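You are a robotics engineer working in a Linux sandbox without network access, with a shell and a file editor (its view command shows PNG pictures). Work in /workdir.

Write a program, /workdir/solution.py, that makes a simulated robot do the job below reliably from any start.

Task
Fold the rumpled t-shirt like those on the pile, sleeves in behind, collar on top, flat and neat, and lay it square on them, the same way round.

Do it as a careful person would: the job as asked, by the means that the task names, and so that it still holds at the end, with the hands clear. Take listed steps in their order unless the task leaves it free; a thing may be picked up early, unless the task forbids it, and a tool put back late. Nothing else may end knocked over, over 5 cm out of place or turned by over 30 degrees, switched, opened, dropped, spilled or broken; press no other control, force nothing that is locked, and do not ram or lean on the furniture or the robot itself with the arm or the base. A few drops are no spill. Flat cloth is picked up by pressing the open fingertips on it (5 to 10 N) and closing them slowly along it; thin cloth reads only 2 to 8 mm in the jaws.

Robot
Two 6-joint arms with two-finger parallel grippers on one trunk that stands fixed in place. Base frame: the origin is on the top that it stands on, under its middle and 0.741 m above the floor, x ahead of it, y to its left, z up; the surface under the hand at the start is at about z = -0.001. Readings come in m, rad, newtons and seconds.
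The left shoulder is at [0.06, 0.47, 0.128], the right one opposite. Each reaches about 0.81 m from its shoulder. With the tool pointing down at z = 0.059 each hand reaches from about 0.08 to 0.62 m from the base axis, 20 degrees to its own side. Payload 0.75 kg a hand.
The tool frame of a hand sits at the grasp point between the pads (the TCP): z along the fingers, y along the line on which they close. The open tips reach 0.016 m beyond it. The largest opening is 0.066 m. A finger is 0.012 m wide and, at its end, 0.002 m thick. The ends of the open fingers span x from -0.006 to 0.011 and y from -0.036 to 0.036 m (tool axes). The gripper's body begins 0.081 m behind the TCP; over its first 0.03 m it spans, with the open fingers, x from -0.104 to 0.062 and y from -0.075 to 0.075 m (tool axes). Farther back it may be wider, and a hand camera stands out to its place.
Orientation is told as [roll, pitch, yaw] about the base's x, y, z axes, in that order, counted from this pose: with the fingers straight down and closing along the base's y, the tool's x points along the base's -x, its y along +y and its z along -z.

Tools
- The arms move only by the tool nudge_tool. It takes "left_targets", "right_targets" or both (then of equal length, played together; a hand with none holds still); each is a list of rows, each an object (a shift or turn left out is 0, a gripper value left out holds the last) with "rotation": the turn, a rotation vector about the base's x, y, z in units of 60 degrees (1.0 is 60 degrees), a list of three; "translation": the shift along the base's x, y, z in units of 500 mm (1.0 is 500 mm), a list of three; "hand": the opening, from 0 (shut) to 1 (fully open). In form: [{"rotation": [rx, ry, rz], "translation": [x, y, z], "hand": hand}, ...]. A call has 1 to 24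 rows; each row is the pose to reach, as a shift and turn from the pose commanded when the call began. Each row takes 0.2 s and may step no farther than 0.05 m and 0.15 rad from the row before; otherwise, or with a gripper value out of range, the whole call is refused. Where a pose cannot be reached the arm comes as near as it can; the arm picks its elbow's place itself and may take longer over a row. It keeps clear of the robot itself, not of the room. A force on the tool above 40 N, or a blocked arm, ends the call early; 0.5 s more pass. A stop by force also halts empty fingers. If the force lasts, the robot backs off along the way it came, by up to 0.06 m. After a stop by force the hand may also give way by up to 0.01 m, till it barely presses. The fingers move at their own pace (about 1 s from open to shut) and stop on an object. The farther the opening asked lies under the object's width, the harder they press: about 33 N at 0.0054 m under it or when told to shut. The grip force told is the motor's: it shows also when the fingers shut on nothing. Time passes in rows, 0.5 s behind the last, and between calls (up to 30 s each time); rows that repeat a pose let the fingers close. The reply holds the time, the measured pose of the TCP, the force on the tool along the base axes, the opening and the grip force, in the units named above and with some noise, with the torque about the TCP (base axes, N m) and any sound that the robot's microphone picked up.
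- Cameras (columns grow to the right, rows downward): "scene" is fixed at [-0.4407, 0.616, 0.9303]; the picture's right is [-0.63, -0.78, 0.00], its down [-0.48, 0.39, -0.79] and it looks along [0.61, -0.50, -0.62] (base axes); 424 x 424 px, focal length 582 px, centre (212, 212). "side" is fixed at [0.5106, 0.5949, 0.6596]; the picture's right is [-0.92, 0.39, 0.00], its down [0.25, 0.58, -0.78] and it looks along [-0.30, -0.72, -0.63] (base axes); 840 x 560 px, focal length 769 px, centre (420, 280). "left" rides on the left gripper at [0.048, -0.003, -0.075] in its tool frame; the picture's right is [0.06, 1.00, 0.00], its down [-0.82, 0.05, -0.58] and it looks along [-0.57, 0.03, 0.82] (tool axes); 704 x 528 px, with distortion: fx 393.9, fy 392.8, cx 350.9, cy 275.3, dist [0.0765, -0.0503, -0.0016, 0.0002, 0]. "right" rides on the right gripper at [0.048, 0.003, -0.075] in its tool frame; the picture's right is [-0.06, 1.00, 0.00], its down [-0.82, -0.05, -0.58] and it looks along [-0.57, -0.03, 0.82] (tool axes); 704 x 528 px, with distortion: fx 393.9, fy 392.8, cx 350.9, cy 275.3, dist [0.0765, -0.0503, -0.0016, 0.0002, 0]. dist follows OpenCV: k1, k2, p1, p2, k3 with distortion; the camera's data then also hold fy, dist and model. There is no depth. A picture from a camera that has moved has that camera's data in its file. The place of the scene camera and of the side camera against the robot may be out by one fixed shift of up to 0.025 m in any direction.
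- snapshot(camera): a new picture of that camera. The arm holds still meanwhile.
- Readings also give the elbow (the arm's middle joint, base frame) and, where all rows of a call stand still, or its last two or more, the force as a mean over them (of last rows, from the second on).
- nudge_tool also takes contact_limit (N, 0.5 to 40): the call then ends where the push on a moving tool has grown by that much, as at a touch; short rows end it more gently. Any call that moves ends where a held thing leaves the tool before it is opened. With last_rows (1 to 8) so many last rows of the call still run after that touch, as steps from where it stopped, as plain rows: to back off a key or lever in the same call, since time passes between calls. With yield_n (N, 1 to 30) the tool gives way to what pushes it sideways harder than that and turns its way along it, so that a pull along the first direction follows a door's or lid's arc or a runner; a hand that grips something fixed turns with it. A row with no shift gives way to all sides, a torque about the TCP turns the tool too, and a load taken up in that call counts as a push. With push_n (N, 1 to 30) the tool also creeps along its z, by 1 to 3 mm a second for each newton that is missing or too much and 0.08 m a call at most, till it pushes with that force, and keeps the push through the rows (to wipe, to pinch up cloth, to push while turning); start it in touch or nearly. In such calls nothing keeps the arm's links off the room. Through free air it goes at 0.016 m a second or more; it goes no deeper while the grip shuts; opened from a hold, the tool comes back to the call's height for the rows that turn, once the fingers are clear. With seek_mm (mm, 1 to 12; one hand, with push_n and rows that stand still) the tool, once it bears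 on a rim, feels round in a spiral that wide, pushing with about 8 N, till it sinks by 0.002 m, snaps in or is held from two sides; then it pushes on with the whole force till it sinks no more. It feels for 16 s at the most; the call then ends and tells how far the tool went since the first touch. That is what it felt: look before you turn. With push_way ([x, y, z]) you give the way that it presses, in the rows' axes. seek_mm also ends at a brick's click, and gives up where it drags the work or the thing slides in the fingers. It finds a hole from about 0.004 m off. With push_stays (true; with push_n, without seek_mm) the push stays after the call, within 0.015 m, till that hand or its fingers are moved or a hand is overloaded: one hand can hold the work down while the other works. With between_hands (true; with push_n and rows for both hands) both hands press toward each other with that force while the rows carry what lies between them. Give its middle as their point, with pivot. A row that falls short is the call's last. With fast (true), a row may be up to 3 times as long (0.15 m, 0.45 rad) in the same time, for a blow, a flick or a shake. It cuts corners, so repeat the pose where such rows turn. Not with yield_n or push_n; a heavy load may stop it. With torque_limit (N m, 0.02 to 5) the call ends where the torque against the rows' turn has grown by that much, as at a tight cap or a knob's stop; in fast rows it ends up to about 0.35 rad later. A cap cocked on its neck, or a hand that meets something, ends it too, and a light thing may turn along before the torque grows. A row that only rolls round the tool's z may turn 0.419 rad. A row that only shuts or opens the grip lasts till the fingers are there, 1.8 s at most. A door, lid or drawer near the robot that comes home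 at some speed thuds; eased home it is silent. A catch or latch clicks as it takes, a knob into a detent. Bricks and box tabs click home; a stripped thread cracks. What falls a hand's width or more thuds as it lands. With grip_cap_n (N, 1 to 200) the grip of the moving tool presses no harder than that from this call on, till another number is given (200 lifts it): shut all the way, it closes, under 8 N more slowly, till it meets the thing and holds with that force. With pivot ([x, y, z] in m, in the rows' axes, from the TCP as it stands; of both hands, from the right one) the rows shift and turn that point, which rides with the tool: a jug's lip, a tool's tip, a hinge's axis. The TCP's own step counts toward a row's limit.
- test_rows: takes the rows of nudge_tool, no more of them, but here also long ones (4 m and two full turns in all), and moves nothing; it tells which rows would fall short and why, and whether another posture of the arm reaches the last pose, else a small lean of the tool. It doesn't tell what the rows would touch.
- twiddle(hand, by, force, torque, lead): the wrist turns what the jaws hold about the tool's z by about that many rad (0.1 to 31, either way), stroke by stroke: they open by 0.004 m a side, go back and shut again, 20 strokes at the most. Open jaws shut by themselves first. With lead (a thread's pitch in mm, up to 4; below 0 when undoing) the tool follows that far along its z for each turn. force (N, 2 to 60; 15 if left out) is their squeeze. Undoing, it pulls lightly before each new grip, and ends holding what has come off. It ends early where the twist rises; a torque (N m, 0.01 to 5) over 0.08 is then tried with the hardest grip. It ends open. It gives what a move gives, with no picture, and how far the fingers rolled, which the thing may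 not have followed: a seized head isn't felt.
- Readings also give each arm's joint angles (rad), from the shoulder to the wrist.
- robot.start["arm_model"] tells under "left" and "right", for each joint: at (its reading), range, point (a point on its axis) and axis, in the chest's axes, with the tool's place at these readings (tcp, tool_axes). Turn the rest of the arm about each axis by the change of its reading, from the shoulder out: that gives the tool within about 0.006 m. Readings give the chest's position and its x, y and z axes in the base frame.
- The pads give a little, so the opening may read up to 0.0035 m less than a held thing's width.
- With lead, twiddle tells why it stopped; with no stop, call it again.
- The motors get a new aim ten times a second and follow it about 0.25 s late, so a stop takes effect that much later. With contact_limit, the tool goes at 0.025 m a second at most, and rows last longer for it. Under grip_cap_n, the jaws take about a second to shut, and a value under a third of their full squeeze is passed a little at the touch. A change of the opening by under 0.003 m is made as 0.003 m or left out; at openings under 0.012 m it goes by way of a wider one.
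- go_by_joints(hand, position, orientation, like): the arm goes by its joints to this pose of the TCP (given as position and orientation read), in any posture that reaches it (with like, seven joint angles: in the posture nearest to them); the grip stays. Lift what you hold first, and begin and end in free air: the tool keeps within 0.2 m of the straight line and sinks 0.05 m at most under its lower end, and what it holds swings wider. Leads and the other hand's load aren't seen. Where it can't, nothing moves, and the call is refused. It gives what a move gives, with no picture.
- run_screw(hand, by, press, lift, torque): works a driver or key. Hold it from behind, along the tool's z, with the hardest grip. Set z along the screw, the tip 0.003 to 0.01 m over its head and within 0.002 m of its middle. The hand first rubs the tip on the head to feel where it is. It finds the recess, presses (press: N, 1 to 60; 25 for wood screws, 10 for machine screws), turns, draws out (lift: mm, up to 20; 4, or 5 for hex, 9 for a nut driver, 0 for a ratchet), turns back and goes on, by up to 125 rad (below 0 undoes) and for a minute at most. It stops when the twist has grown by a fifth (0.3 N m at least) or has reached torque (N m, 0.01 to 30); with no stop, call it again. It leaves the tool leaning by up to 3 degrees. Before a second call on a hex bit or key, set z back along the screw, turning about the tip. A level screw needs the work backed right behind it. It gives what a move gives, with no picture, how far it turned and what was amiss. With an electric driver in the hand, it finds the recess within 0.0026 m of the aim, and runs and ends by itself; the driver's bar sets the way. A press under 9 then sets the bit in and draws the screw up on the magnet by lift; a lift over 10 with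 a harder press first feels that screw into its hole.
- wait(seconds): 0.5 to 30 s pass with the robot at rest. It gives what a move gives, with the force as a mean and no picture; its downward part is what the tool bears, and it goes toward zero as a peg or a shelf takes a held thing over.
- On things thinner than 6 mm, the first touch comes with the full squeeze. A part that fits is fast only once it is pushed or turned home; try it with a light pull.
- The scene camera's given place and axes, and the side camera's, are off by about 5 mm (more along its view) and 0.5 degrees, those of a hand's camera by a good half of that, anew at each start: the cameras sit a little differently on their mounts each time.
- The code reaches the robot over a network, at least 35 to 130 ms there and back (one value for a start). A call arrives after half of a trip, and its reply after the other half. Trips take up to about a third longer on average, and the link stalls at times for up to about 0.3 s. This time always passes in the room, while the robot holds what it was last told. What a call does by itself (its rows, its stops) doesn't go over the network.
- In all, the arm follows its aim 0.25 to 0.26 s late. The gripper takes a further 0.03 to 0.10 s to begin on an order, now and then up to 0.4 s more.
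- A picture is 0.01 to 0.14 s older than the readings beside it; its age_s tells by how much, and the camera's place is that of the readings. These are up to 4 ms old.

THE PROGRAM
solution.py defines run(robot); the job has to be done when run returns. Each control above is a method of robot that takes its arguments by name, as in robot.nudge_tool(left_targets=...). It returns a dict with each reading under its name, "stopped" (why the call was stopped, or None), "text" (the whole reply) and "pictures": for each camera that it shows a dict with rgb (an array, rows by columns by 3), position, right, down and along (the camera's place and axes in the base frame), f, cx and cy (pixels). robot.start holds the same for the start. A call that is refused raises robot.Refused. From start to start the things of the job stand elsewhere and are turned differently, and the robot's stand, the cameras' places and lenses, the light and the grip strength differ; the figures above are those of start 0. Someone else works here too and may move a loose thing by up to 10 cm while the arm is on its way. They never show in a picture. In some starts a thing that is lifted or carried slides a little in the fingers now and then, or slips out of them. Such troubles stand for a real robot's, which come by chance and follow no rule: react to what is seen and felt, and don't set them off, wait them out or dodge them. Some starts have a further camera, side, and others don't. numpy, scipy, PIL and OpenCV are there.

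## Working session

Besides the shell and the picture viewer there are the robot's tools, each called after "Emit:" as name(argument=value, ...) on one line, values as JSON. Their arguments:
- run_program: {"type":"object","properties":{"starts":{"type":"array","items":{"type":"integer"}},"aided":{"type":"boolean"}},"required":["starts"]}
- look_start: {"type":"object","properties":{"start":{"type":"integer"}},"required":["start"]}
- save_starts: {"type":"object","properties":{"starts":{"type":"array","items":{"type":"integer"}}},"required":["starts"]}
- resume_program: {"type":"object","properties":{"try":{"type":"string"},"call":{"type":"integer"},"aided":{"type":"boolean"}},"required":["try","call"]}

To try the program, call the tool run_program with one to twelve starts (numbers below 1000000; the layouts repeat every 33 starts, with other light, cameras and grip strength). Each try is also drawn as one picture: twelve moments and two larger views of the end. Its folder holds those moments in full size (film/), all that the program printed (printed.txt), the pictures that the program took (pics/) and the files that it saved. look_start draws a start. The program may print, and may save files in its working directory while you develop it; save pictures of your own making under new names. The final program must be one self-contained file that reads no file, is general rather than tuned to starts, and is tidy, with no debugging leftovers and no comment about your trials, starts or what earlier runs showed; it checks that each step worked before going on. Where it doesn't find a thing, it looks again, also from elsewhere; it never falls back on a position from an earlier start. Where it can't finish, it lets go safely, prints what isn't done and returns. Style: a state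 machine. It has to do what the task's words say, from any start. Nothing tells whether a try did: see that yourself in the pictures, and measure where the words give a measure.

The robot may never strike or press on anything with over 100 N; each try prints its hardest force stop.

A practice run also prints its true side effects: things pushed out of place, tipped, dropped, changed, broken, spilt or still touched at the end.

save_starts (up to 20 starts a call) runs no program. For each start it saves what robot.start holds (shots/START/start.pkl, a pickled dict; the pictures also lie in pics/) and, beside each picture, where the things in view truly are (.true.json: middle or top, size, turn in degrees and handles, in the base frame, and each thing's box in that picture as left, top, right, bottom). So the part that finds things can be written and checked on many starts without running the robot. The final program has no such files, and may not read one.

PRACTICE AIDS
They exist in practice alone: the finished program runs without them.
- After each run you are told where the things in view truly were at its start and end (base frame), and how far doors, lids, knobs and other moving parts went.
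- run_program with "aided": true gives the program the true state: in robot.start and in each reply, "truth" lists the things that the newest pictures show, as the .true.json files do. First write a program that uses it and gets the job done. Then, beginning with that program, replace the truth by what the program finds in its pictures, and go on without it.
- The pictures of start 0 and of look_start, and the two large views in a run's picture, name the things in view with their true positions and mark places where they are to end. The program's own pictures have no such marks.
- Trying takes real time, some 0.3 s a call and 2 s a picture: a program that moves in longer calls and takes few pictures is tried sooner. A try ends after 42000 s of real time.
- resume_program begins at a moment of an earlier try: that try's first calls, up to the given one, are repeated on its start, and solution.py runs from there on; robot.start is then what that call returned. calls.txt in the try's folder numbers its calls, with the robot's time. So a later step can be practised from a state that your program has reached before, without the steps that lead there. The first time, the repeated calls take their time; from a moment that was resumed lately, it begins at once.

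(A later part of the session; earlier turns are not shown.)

```bash
cd /workdir; wc -l src/*.py dev/*.py; ls runs
```

```text
  211 src/a_base.py
  288 src/b_vision.py
  138 src/c_motion.py
  121 src/d_hands.py
   53 src/dev.py
   74 src/e_look.py
   32 dev/cal1.py
   48 dev/cal2.py
   26 dev/common.py
   20 dev/e1.py
   22 dev/e2.py
   36 dev/e3.py
   35 dev/e4.py
   28 dev/e5.py
   20 dev/kin.py
   48 dev/lib0.py
   14 dev/mont.py
   28 dev/off.py
   13 dev/show.py
  416 dev/sol.py
   16 dev/t1.py
   16 dev/t2.py
   15 dev/t3.py
 1718 total
003_start6
004_start17
004_start18
004_start5
004_start6
005_start13
005_start17
005_start18
005_start5
005_start6
005_start9
006_start17
006_start6
007_start0
007_start1
007_start10
007_start11
007_start2
007_start3
007_start4
007_start5
007_start6
007_start7
007_start8
007_start9
008_start0
008_start22
008_start27
008_start32
008_start6
008_start8
```

View /workdir/pics/m.png

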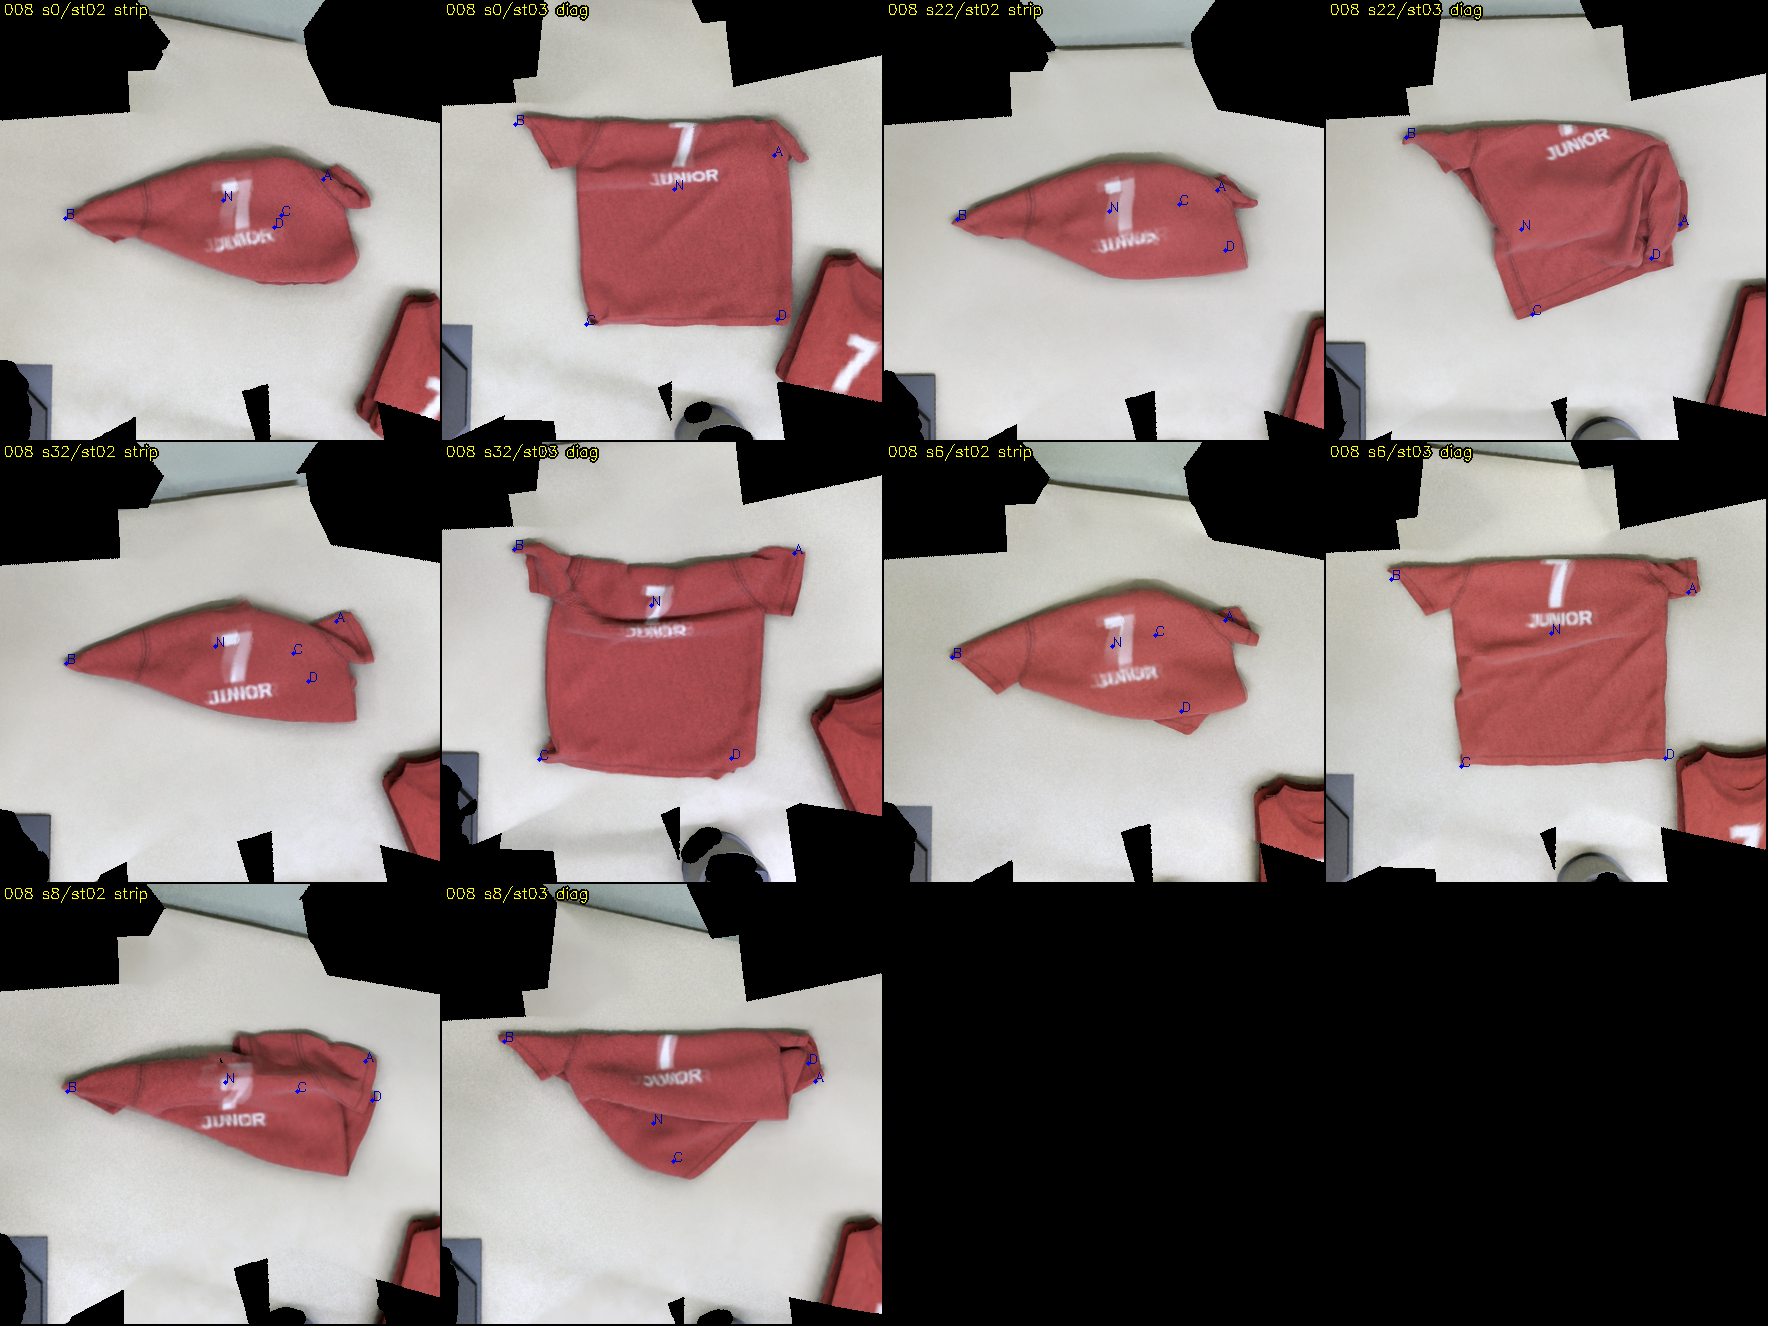

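```bash
cd /workdir; cat src/dev.py src/a_base.py
```

```text
import os
os.environ['OPENBLAS_NUM_THREADS'] = '1'
import pickle, time, numpy as np
np.set_printoptions(precision=3, suppress=True, linewidth=200)
class DEV:
    t0 = time.time(); n = 0; truth = None; k = 0; quiet = False
    @staticmethod
    def log(*a):
        if DEV.quiet: return
        if os.environ.get('OFFLINE'): return print(*a)
        with open('log.txt', 'a') as f: print(f'[{time.time()-DEV.t0:.0f} c{DEV.n}]', *a, file=f)
    @staticmethod
    def call(rig, batch, options):
        r = rig.reply
        extra = [l for l in r['text'].split('\n') if not l.startswith(('left', 'right', 'chest', 'time_s'))]
        with open('moves.txt', 'a') as f:
            print(f'[{time.time()-DEV.t0:.0f} c{DEV.n}] t', r['time_s'], len(next(iter(batch.values()))), options, *[f"| {a.name[0]} {a.commanded[0]} err {np.round(1e3*(np.array(r[a.name+'_position'])-a.commanded[0]))} F {r[a.name+'_wrist_force']} op {a.hand:.2f} {r[a.name+'_opening']} {r[a.name+'_finger_force']}" for a in batch], *extra, file=f)
    @staticmethod
    def save(name, obj):
        if os.environ.get('OFFLINE'): return
        with open(name + '.pkl', 'wb') as f: pickle.dump(obj, f)
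    @staticmethod
    def views(views):
        import cv2
        return [({k: (cv2.imencode('.png', v)[1] if k == 'rgb' else v) for k, v in w.picture.items()}, w.arm.name, w.joints, w.arm.offsets, w.arm.mount) for w in views]
    @staticmethod
    def shots(rig, arms):
        for a in arms: rig.robot.snapshot(camera=a if isinstance(a, str) else a.name)
    @staticmethod
    def mark(rig, tag, views=None, **more):
        DEV.k += 1
        st = dict(n=DEV.n, tag=tag, room=rig.room.__dict__ | {'pile': rig.room.pile and rig.room.pile.__dict__}, arms=[a.__dict__ for a in rig.arms], reply={k: v for k, v in rig.reply.items() if k != 'pictures'}, truth=DEV.truth, views=views and DEV.views(views), **more)
        DEV.save(f'st{DEV.k:02d}', st); DEV.log('MARK', DEV.k, tag, 't', rig.reply['time_s'])
    @staticmethod
    def restore(rig, st):
        rig.room.__dict__.update(st['room']); p = Packet.__new__(Packet); p.__dict__.update(st['room']['pile']); rig.room.pile = p
        for a, d in zip(rig.arms, st['arms']): a.__dict__.update(d)
        rig.reply = st['reply']; DEV.truth = st['truth']
        import cv2
        return [View(dict(p, rgb=cv2.imdecode(p['rgb'], 1)), rig.arms[n == 'right'], q) for p, n, q, _, _ in st['views'] or []]
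    @staticmethod
    def shirt():
        return DEV.truth
    class Spy:
        def __init__(s, robot):
            s._r = robot; s.start = robot.start; s.Refused = robot.Refused; s._see(robot.start)
        def _see(s, r):
            for t in r.get('truth') or []:
                if t['name'] == 'red t-shirt': DEV.truth = t
        def __getattr__(s, k):
            def f(**kw):
                r = getattr(s._r, k)(**kw); DEV.n += 1; s._see(r); return r
            return f
import cv2
import numpy as np
from scipy import ndimage
from scipy.optimize import least_squares
from scipy.spatial.transform import Rotation

cv2.setNumThreads(1)

# ---------------------------------------------------------------- geometry

UP = np.array([0.0, 0.0, 1.0])


def rot_y(a):
    c, s = np.cos(a), np.sin(a)
    return np.array([[c, 0, s], [0, 1.0, 0], [-s, 0, c]])


def rot_z(a):
    c, s = np.cos(a), np.sin(a)
    return np.array([[c, -s, 0], [s, c, 0], [0, 0, 1.0]])


def rot(vector):
    return Rotation.from_rotvec(vector).as_matrix()


def rotvec(matrix):
    return Rotation.from_matrix(matrix).as_rotvec()


def norm(v):
    return np.linalg.norm(v, axis=-1)


def unit(v):
    v = np.asarray(v, float)
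    return v / (norm(v)[..., None] + 1e-12)


def heading(v):
    return np.arctan2(v[1], v[0])


def way(angle):
    return np.array([np.cos(angle), np.sin(angle)])


def across(v):
    return np.array([-v[1], v[0]])


def wrap(angle):
    return (angle + np.pi) % (2 * np.pi) - np.pi


def at(xy, z):
    return np.array([xy[0], xy[1], z], float)


def tool_axes(yaw, lean=0.0):
    """Fingers down, closing across `yaw`, their tips swung towards `yaw` by `lean`."""
    return rot_z(yaw) @ rot_y(np.pi - lean)


# ---------------------------------------------------------------- the arms

UPPER_ARM, FOREARM, HAND, UPPER_ARM_BEND = 0.3059, 0.3, 0.1998, 0.1958
JOINT_LOW = np.array([-2.96, -1.73, 0.12, -2.0, -1.75, -2.9])
JOINT_HIGH = np.array([2.96, 1.16, 3.0, 2.0, 2.1, 2.9])
TIP = 0.016
FULL_OPENING = 0.066
CAMERA_PLACE = np.array([0.048, 0.0, -0.075])
CAMERA_TILT = 0.61
ROW_STEP, ROW_TURN, MAX_ROWS = 0.048, 0.145, 24
# Spheres (x, y, z, radius) in tool axes that wrap the hand.
HAND_SPHERES = np.array([
    [0, 0, -0.035, 0.022], [0, 0.048, -0.1, 0.036], [0, -0.048, -0.1, 0.036],
    [-0.082, 0, -0.108, 0.038], [0.045, 0, -0.085, 0.022], [0, 0, -0.15, 0.04],
    [0, 0, -0.2, 0.04]])


def pose_of(reply, name):
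    turn = Rotation.from_euler("xyz", reply[name + "_orientation"]).as_matrix()
    return np.array(reply[name + "_position"], float), turn @ tool_axes(0.0)


class Arm:
    """One arm. Joints and poses are the true ones: the readings plus the fitted offsets."""

    def __init__(self, name, side):
        self.name, self.side = name, side
        self.shoulder = np.array([0.06, 0.47 * side, 0.128])
        self.offsets = np.zeros(6)
        self.mount = np.zeros(6)
        self.joints = None
        self.commanded = None
        self.hand = 1.0

    def read_joints(self, reply):
        q, s = reply[self.name + "_joint angles"], -self.side
        return np.array([s * q[0], q[1], q[3], s * q[4], q[5], s * q[6]])

    def links(self, q):
        waist = rot_z(q[0])
        elbow = self.shoulder + UPPER_ARM * (waist @ rot_y(q[1] + UPPER_ARM_BEND))[:, 2]
        forearm = waist @ rot_y(q[1] + q[2])
        wrist = elbow + FOREARM * forearm[:, 2]
        return elbow, wrist, forearm @ rot_z(q[3]) @ rot_y(q[4]) @ rot_z(q[5])

    def forward(self, q):
        _, wrist, axes = self.links(q)
        return wrist + HAND * axes[:, 2], axes

    def inverse(self, place, axes):
        """The joints for a pose of the tool, or None where it is out of reach."""
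        wrist = place - HAND * axes[:, 2] - self.shoulder
        reach = norm(wrist)
        if not 0.12 < reach < 0.598:
            return None
        waist, slope = heading(wrist), np.arctan2(norm(wrist[:2]), wrist[2])
        gap = UPPER_ARM ** 2 - FOREARM ** 2
        upper = slope - np.arccos((reach ** 2 + gap) / (2 * UPPER_ARM * reach)) - UPPER_ARM_BEND
        fore = slope + np.arccos((reach ** 2 - gap) / (2 * FOREARM * reach))
        m = (rot_z(waist) @ rot_y(fore)).T @ axes
        s = 1.0 if m[0, 2] > -0.3 * abs(m[1, 2]) else -1.0
        q = np.array([waist, upper, fore - upper, np.arctan2(s * m[1, 2], s * m[0, 2]),
                      s * np.arccos(np.clip(m[2, 2], -1, 1)), np.arctan2(s * m[2, 1], -s * m[2, 0])])
        return q if (q > JOINT_LOW).all() and (q < JOINT_HIGH).all() else None

    def spheres(self, q):
        elbow, wrist, axes = self.links(q)
        hand = wrist + (HAND_SPHERES[:, :3] + HAND * UP) @ axes.T
        forearm = elbow + np.linspace(0, 0.85, 6)[:, None] * (wrist - elbow)
        return np.vstack([hand, forearm]), np.r_[HAND_SPHERES[:, 3], np.full(6, 0.04)]

    def bearing(self, xy):
        return heading(np.asarray(xy)[:2] - self.shoulder[:2])

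    @property
    def pose(self):
        return self.forward(self.joints)


class Rig:
    """Both arms behind the robot's controls."""

    def __init__(self, robot):
        self.robot, self.reply = robot, robot.start
        self.left, self.right = Arm("left", 1), Arm("right", -1)
        self.arms = (self.left, self.right)
        for arm in self.arms:
            self.adopt_reading(arm)

    def adopt_reading(self, arm):
        arm.commanded = pose_of(self.reply, arm.name)
        arm.joints = arm.read_joints(self.reply) + arm.offsets

    def anchor(self, arm):
        """Rise to an absolute pose, so that the base of the relative rows is known."""
        place = pose_of(self.reply, arm.name)[0] + 0.02 * UP
        angles = list(self.reply[arm.name + "_orientation"])
        axes = pose_of(self.reply, arm.name)[1]
        self.reply = self.robot.go_by_joints(hand=arm.name, position=place.tolist(), orientation=angles)
        self.adopt_reading(arm)
        arm.commanded = place, axes

    def measured(self, arm):
        return arm.forward(arm.read_joints(self.reply) + arm.offsets)

    def opening(self, arm):
        return self.reply[arm.name + "_opening"]

    def play(self, paths, fast=False, **options):
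        """Run rows of (joints, opening) for each arm. Tells whether they ran to their end."""
        scale = 3.0 if fast else 1.0
        rows = {arm: [] for arm in paths}
        last = {arm: arm.commanded for arm in paths}
        for step in zip(*paths.values()):
            goals = {arm: arm.forward(q - arm.offsets) for arm, (q, _) in zip(paths, step)}
            shifts = {arm: (p - last[arm][0], rotvec(r @ last[arm][1].T)) for arm, (p, r) in goals.items()}
            parts = 1 + int(max(max(norm(d) / 0.0495, norm(t) / 0.149) for d, t in shifts.values()) / scale)
            for arm, (_, hand) in zip(paths, step):
                (p, r), (d, t) = last[arm], shifts[arm]
                rows[arm] += [(p + f * d, rot(f * t) @ r, hand) for f in np.arange(1, parts + 1) / parts]
            last = goals
        if fast:
            options["fast"] = True
        for first in range(0, len(next(iter(rows.values()))), MAX_ROWS):
            batch = {arm: rows[arm][first:first + MAX_ROWS] for arm in rows}
            targets = {arm.name + "_targets": [
                {"translation": ((p - arm.commanded[0]) / 0.5).tolist(),
                 "rotation": (rotvec(r @ arm.commanded[1].T) / np.radians(60)).tolist(),
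                 "hand": float(hand)} for p, r, hand in batch[arm]] for arm in batch}
            self.reply = self.robot.nudge_tool(**targets, **options)
            for arm in batch:
                arm.commanded, arm.hand = batch[arm][-1][:2], batch[arm][-1][2]
            DEV.call(self, batch, options)  #DEV
            if self.reply["stopped"]:
                for arm in batch:
                    self.adopt_reading(arm)
                return False
        for arm in paths:
            arm.joints = paths[arm][-1][0]
        return True

    def snapshot(self, arm):
        picture = self.robot.snapshot(camera=arm.name)["pictures"][arm.name]
        return View(picture, arm, arm.read_joints(self.reply))
```

```bash
cd /workdir; cat src/b_vision.py
```

```text
# ---------------------------------------------------------------- pictures

# Where the open fingers show in a hand camera, as shares of the picture's width and height.
FINGER_OUTLINES = (np.array([[0, 0.40], [0.325, 0.30], [0.35, 0.44], [0.195, 1], [0, 1]]),
                   np.array([[1, 0.33], [0.675, 0.275], [0.66, 0.44], [0.805, 1], [1, 1]]))
REDNESS = 0.38


class Grid:
    """A map of the table: rows run along -x, columns along -y."""

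    def __init__(self, low, high, step):
        self.high, self.step = np.asarray(high, float), step
        self.shape = tuple(np.round((self.high - low) / step).astype(int))

    def points(self):
        return self.place(np.stack(np.indices(self.shape), -1))

    def place(self, cell):
        return self.high - np.asarray(cell) * self.step

    def cell(self, place):
        return (self.high - np.asarray(place)) / self.step

    def sample(self, image, place):
        cell = np.moveaxis(self.cell(place), -1, 0)
        return ndimage.map_coordinates(image, cell, order=1, mode="nearest")

    def polygon(self, corners):
        image = np.zeros(self.shape, np.uint8)
        cv2.fillPoly(image, [np.round(self.cell(corners)[:, ::-1] * 16).astype(np.int32)], 1, shift=4)
        return image > 0


def disc(radius):
    size = 2 * int(round(radius)) + 1
    return cv2.getStructuringElement(cv2.MORPH_ELLIPSE, (size, size))


def grow(mask, radius):
    change = cv2.dilate if radius > 0 else cv2.erode
    return change(mask.astype(np.uint8), disc(abs(radius))) > 0


class View:
    """A picture of a hand camera, placed by the arm's calibration."""

    def __init__(self, picture, arm, joints):
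        self.picture, self.arm, self.joints = picture, arm, joints
        self.rgb = np.ascontiguousarray(picture["rgb"], np.uint8)
        place, axes = arm.forward(joints)
        self.local_place = axes.T @ (np.asarray(picture["position"]) - place)
        self.local_axes = axes.T @ np.stack([picture[k] for k in ("right", "down", "along")], 1)
        self.free = np.full(self.rgb.shape[:2], 255, np.uint8)
        size = self.rgb.shape[1::-1]
        cv2.fillPoly(self.free, [(outline * size).astype(np.int32) for outline in FINGER_OUTLINES], 0)

    def pose(self, errors=None):
        errors = np.r_[self.arm.offsets, self.arm.mount] if errors is None else errors
        place, axes = self.arm.forward(self.joints + errors[:6])
        return place + axes @ (self.local_place + errors[9:]), axes @ rot(errors[6:9]) @ self.local_axes

    def project(self, points):
        place, axes = self.pose()
        local = ((points - place) @ axes).astype(np.float32)
        depth = np.maximum(local[..., 2], 1e-3)
        x, y = local[..., 0] / depth, local[..., 1] / depth
        c = self.picture
        k1, k2, p1, p2, k3 = (float(k) for k in c.get("dist", np.zeros(5)))
        r = np.minimum(x * x + y * y, 1.6)
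        bend = 1 + r * (k1 + r * (k2 + r * k3))
        u = c["cx"] + c["f"] * (x * bend + 2 * p1 * x * y + p2 * (r + 2 * x * x))
        v = c["cy"] + c.get("fy", c["f"]) * (y * bend + p1 * (r + 2 * y * y) + 2 * p2 * x * y)
        return np.where(r < 1.6, u, -9).astype(np.float32), v.astype(np.float32)

    def from_above(self, grid, height):
        """The picture cast on a level plane, and where it is free of the fingers."""
        u, v = self.project(np.dstack([grid.points(), np.full(grid.shape, height)]))
        return cv2.remap(self.rgb, u, v, cv2.INTER_LINEAR), cv2.remap(self.free, u, v, cv2.INTER_LINEAR) == 255

    def table_colour(self):
        rgb, free = self.from_above(Grid((-0.1, -0.6), (0.5, 0.6), 0.008), 0.0)
        pixels = rgb[free & (redness(rgb) < REDNESS)].astype(np.float32)
        if len(pixels) < 20:
            return np.full(3, 160, np.float32)
        return np.median(pixels[pixels[:, 1] >= np.percentile(pixels[:, 1], 60)], 0)


def redness(rgb):
    rgb = cv2.GaussianBlur(rgb.astype(np.float32), (0, 0), 0.8)
    r, g, b = np.moveaxis(np.log(rgb + 3), -1, 0)
    return r - g - 0.5 * np.maximum(g - b, 0)


def find_features(view):
    grid, height = Grid((-0.12, -0.45), (0.5, 0.45), 0.001), 0.03
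    rgb, free = view.from_above(grid, height)
    mask = grow(free, -7) & grow(redness(rgb) > REDNESS, 12)
    green = np.log(cv2.GaussianBlur(rgb[..., 1].astype(np.float32), (0, 0), 1.0) + 10)
    grey = np.clip((green - 2.5) * 80, 0, 255).astype(np.uint8)
    keys, codes = cv2.SIFT_create(400, contrastThreshold=0.015).detectAndCompute(grey, mask.astype(np.uint8))
    if len(keys) < 8:
        return None
    places = grid.place([k.pt[::-1] for k in keys])
    eye, axes = view.pose()
    rays = (np.c_[places, np.full(len(keys), height)] - eye) @ axes
    return places, rays, codes, np.radians([k.angle for k in keys]), np.array([k.size for k in keys])


def match_views(views):
    """Rows of: two views' numbers, and the rays under which they see one spot of cloth."""
    features, found = [find_features(view) for view in views], []
    for i, a in enumerate(features):
        for j, b in enumerate(features[:i]):
            if a is None or b is None:
                continue
            pairs = [(m.distance, m.queryIdx, m.trainIdx) for m, rival in cv2.BFMatcher().knnMatch(a[2], b[2], k=2)
                     if m.distance < 0.75 * rival.distance]
            rows = [(i, j, *a[1][u], *b[1][v]) for _, u, v in sorted(pairs)
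                    if norm(a[0][u] - b[0][v]) < 0.1 and abs(wrap(a[3][u] - b[3][v])) < 0.44
                    and 0.75 < a[4][u] / b[4][v] < 1.33 and a[4][u] < 16]
            if len(rows) >= 5:
                found += rows[:25]
    return np.array(found).reshape(-1, 8)


def calibrate(arms, views, touches):
    """Fit joint offsets and camera mounts so that the views agree and all touches are level.

    Returns the table's height and the spots that were triangulated."""
    matches = match_views(views)
    first, second = matches[:, :2].astype(int).T
    spread = np.r_[np.tile(np.r_[np.radians([0.6, 0.5, 0.5, 1.6, 1.2, 2.8, 0.25, 0.25, 0.25]), [0.002] * 3], 2), 0.006]
    usual_table = -0.005

    def errors(x, arm):
        return x[:24].reshape(2, 12)[arms.index(arm)]

    def meet(x):
        eyes, axes = map(np.array, zip(*(view.pose(errors(x, view.arm)) for view in views)))
        a = np.einsum("nij,nj->ni", axes[first], matches[:, 2:5])
        b = np.einsum("nij,nj->ni", axes[second], matches[:, 5:8])
        a, b = a / a[:, 2:], b / b[:, 2:]
        foot = eyes[first] - a * eyes[first, 2:]
        gap, slant = foot - eyes[second] + b * eyes[second, 2:], a - b
        z = np.clip(-(gap * slant).sum(1) / ((slant ** 2).sum(1) + 1e-9), -0.02, 0.075)[:, None]
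        return (gap + slant * z)[:, :2], foot + a * z

    def misfit(x, scale):
        miss = meet(x)[0]
        miss = unit(miss) * np.sqrt(np.log1p((norm(miss) / scale) ** 2))[:, None]
        level = [(tip_height(*arm.forward(q + errors(x, arm)[:6])) - usual_table - x[24]) / 0.001 for arm, q in touches]
        return np.r_[0.7 * miss.ravel(), level, x / spread]

    x = np.zeros(25)
    for scale in (0.02, 0.004, 0.0015):
        x = least_squares(misfit, x, x_scale=spread, max_nfev=12, args=(scale,)).x
    for arm in arms:
        arm.joints = arm.joints - arm.offsets + errors(x, arm)[:6]
        arm.offsets, arm.mount = errors(x, arm)[:6], errors(x, arm)[6:]
    miss, spots = meet(x)
    DEV.log('cal', len(miss), np.percentile(norm(miss), [50, 80]) * 1e3, [np.degrees(a.offsets) for a in arms], usual_table + x[24])  #DEV
    return usual_table + x[24], spots[norm(miss) < 0.002]


def tip_height(place, axes):
    """Height of the lowest corner of the shut fingertips."""
    return min((place + axes @ [x, 0, TIP])[2] for x in (-0.006, 0.011))


class Mosaic:
    """Several views joined into one map, in colours relative to the table's."""

    def __init__(self, views, grid, height):
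        self.grid = grid
        points = grid.points()
        colour = np.zeros(grid.shape + (3,), np.float32)
        weight = np.zeros(grid.shape, np.float32)
        red_votes, bare_votes = np.zeros(grid.shape, int), np.zeros(grid.shape, int)
        for view in views:
            rgb, free = view.from_above(grid, height)
            relative = rgb.astype(np.float32) / view.table_colour()
            red = redness(relative * 160) > REDNESS
            dark = ~red & (relative.max(2) < 0.42)
            free &= ~grow(grow(dark, -0.008 / grid.step), 0.014 / grid.step)
            red_votes += free & red
            bare_votes += free & ~red & ~dark
            eye = view.pose()[0]
            distance = np.hypot(2.0 * norm(points - eye[:2]), eye[2])
            border = cv2.distanceTransform(free.astype(np.uint8), cv2.DIST_L2, 3) * grid.step
            share = (np.minimum(border / 0.04, 1) ** 2 * (0.4 / distance) ** 8).astype(np.float32)
            colour += relative * share[..., None]
            weight += share
        self.seen = weight > 0
        self.colour = colour / np.maximum(weight, 1e-30)[..., None]
        self.red = self.seen & (redness(self.colour * 160) > REDNESS)
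        self.red_in_all = (red_votes > 0) & (bare_votes * 6 < red_votes)


def find_edges(mosaic):
    """The table's long edges as (normal, offset, whether a wall rises there)."""
    grid = mosaic.grid
    shade = np.log(cv2.GaussianBlur(mosaic.colour, (0, 0), 1.0) + 0.02)
    points = grid.points()
    plates = (points[..., 0] < PLATE_FRONT + 0.02) & (abs(points[..., 1]) > PLATE_INNER - 0.02)
    usable = grow(mosaic.seen & ~grow(mosaic.red, 0.02 / grid.step) & ~plates, -4)
    layers = (shade[..., 1], 3 * (shade[..., 0] - shade[..., 1]), 2 * (shade[..., 1] - shade[..., 2]))
    offsets, run = np.arange(0.02, 0.76, 0.003), np.arange(-0.55, 0.55, 0.01)

    def contrast(normal):
        spots = offsets[:, None, None] * normal + run[:, None] * across(normal)
        valid = grid.sample(usable.astype(np.float32), spots) > 0.99
        steps = np.array([grid.sample(layer, spots + 0.006 * normal) - grid.sample(layer, spots - 0.006 * normal)
                          for layer in layers])
        return abs((np.clip(steps, -0.15, 0.15) * valid).sum(2)).sum(0) / (valid.sum(1) + 15)

    angles = np.radians(np.arange(-32, 32, 0.7))
    ahead = np.array([contrast(way(a)) * (offsets > 0.2) for a in angles])
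    behind = np.array([contrast(-way(a)) * (offsets < 0.45) for a in angles])
    best = np.argmax(ahead.max(1) + behind.max(1))
    edges = []
    for normal, scores in ((way(angles[best]), ahead[best]), (-way(angles[best]), behind[best])):
        strong = np.flatnonzero((scores >= ndimage.maximum_filter1d(scores, 7)) & (scores > 0.7 * scores.max()))
        offset = offsets[strong[0]] if scores.max() > 0.06 else 0.25
        beyond = usable & (points @ normal > offset + 0.03) & (abs(points[..., 1]) < 0.5)
        floor = beyond.sum() > 200 and np.median(layers[1][beyond]) > 0.15
        edges.append((normal, offset, not floor))
    return edges


def blobs(mask):
    labels, count = ndimage.label(mask)
    sizes = np.bincount(labels.ravel(), minlength=count + 1)[1:]
    return [labels == k + 1 for k in np.argsort(-sizes)[:4]]


def outline_of(mask, grid):
    """The outer border of a mask, counter-clockwise."""
    contours, _ = cv2.findContours(mask.astype(np.uint8), cv2.RETR_EXTERNAL, cv2.CHAIN_APPROX_NONE)
    line = grid.place(max(contours, key=cv2.contourArea)[:, 0, ::-1])
    return line if cv2.contourArea(line.astype(np.float32), True) > 0 else line[::-1]


class Packet:
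    """A folded shirt seen from above: a rectangle whose `up` points to the collar."""

    def __init__(self, mask, printed, grid, top):
        self.top = top
        line = outline_of(mask, grid)
        _, sides, angle = cv2.minAreaRect(line.astype(np.float32))
        up = way(np.radians(angle + 90 * (sides[1] > sides[0])))
        for _ in range(2):
            u, v = line @ across(up), line @ up
            middle = abs(v - (v.max() + v.min()) / 2) < 0.36 * np.ptp(v)
            flanks = [middle & (s * (u - u.mean()) > 0) for s in (-1, 1)]
            up = unit(up + np.mean([np.polyfit(v[k], u[k], 1)[0] for k in flanks]) * across(up))
        self.print_area = printed.sum() * grid.step ** 2
        if printed.any() and (grid.points()[printed].mean(0) - grid.points()[mask].mean(0)) @ up > 0:
            up = -up
        u, v = line @ across(up), line @ up
        low, high = np.percentile(np.c_[u, v], [2, 98], axis=0)
        self.up, self.size = up, high - low + grid.step
        self.centre = (low + high) / 2 @ np.array([across(up), up])
        self.fill = mask.sum() * grid.step ** 2 / self.size.prod()

    def local(self, xy):
        return (xy - self.centre) @ np.array([across(self.up), self.up]).T

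    def outside(self, xy):
        """Distance from the rectangle, below zero within it."""
        excess = abs(self.local(xy)) - self.size / 2
        return norm(np.maximum(excess, 0)) + np.minimum(excess.max(-1), 0)


def find_pile(views, top):
    """The most rectangular patch of cloth at this height, or None."""
    grid = Grid((-0.25, -0.56), (0.64, 0.56), 0.002)
    red = Mosaic(views, grid, top - 0.008).red
    solid = np.any([ndimage.binary_fill_holes(grow(grow(blob, 10), -10)) for blob in blobs(red)] + [red], 0)
    found = []
    for core in blobs(grow(solid, -0.045 / grid.step)):
        mask = blobs(grow(grow(solid & grow(core, 0.066 / grid.step), -3), 3))[0]
        found.append(Packet(mask, grow(mask, -4) & ~red, grid, top))
    DEV.log('pile', [(p.centre, p.size, round(p.fill, 2), round(p.print_area * 1e4)) for p in found])  #DEV
    found = [packet for packet in found if packet.fill > 0.8 and packet.size.min() > 0.12]
    return max(found, key=lambda packet: packet.fill, default=None)
```

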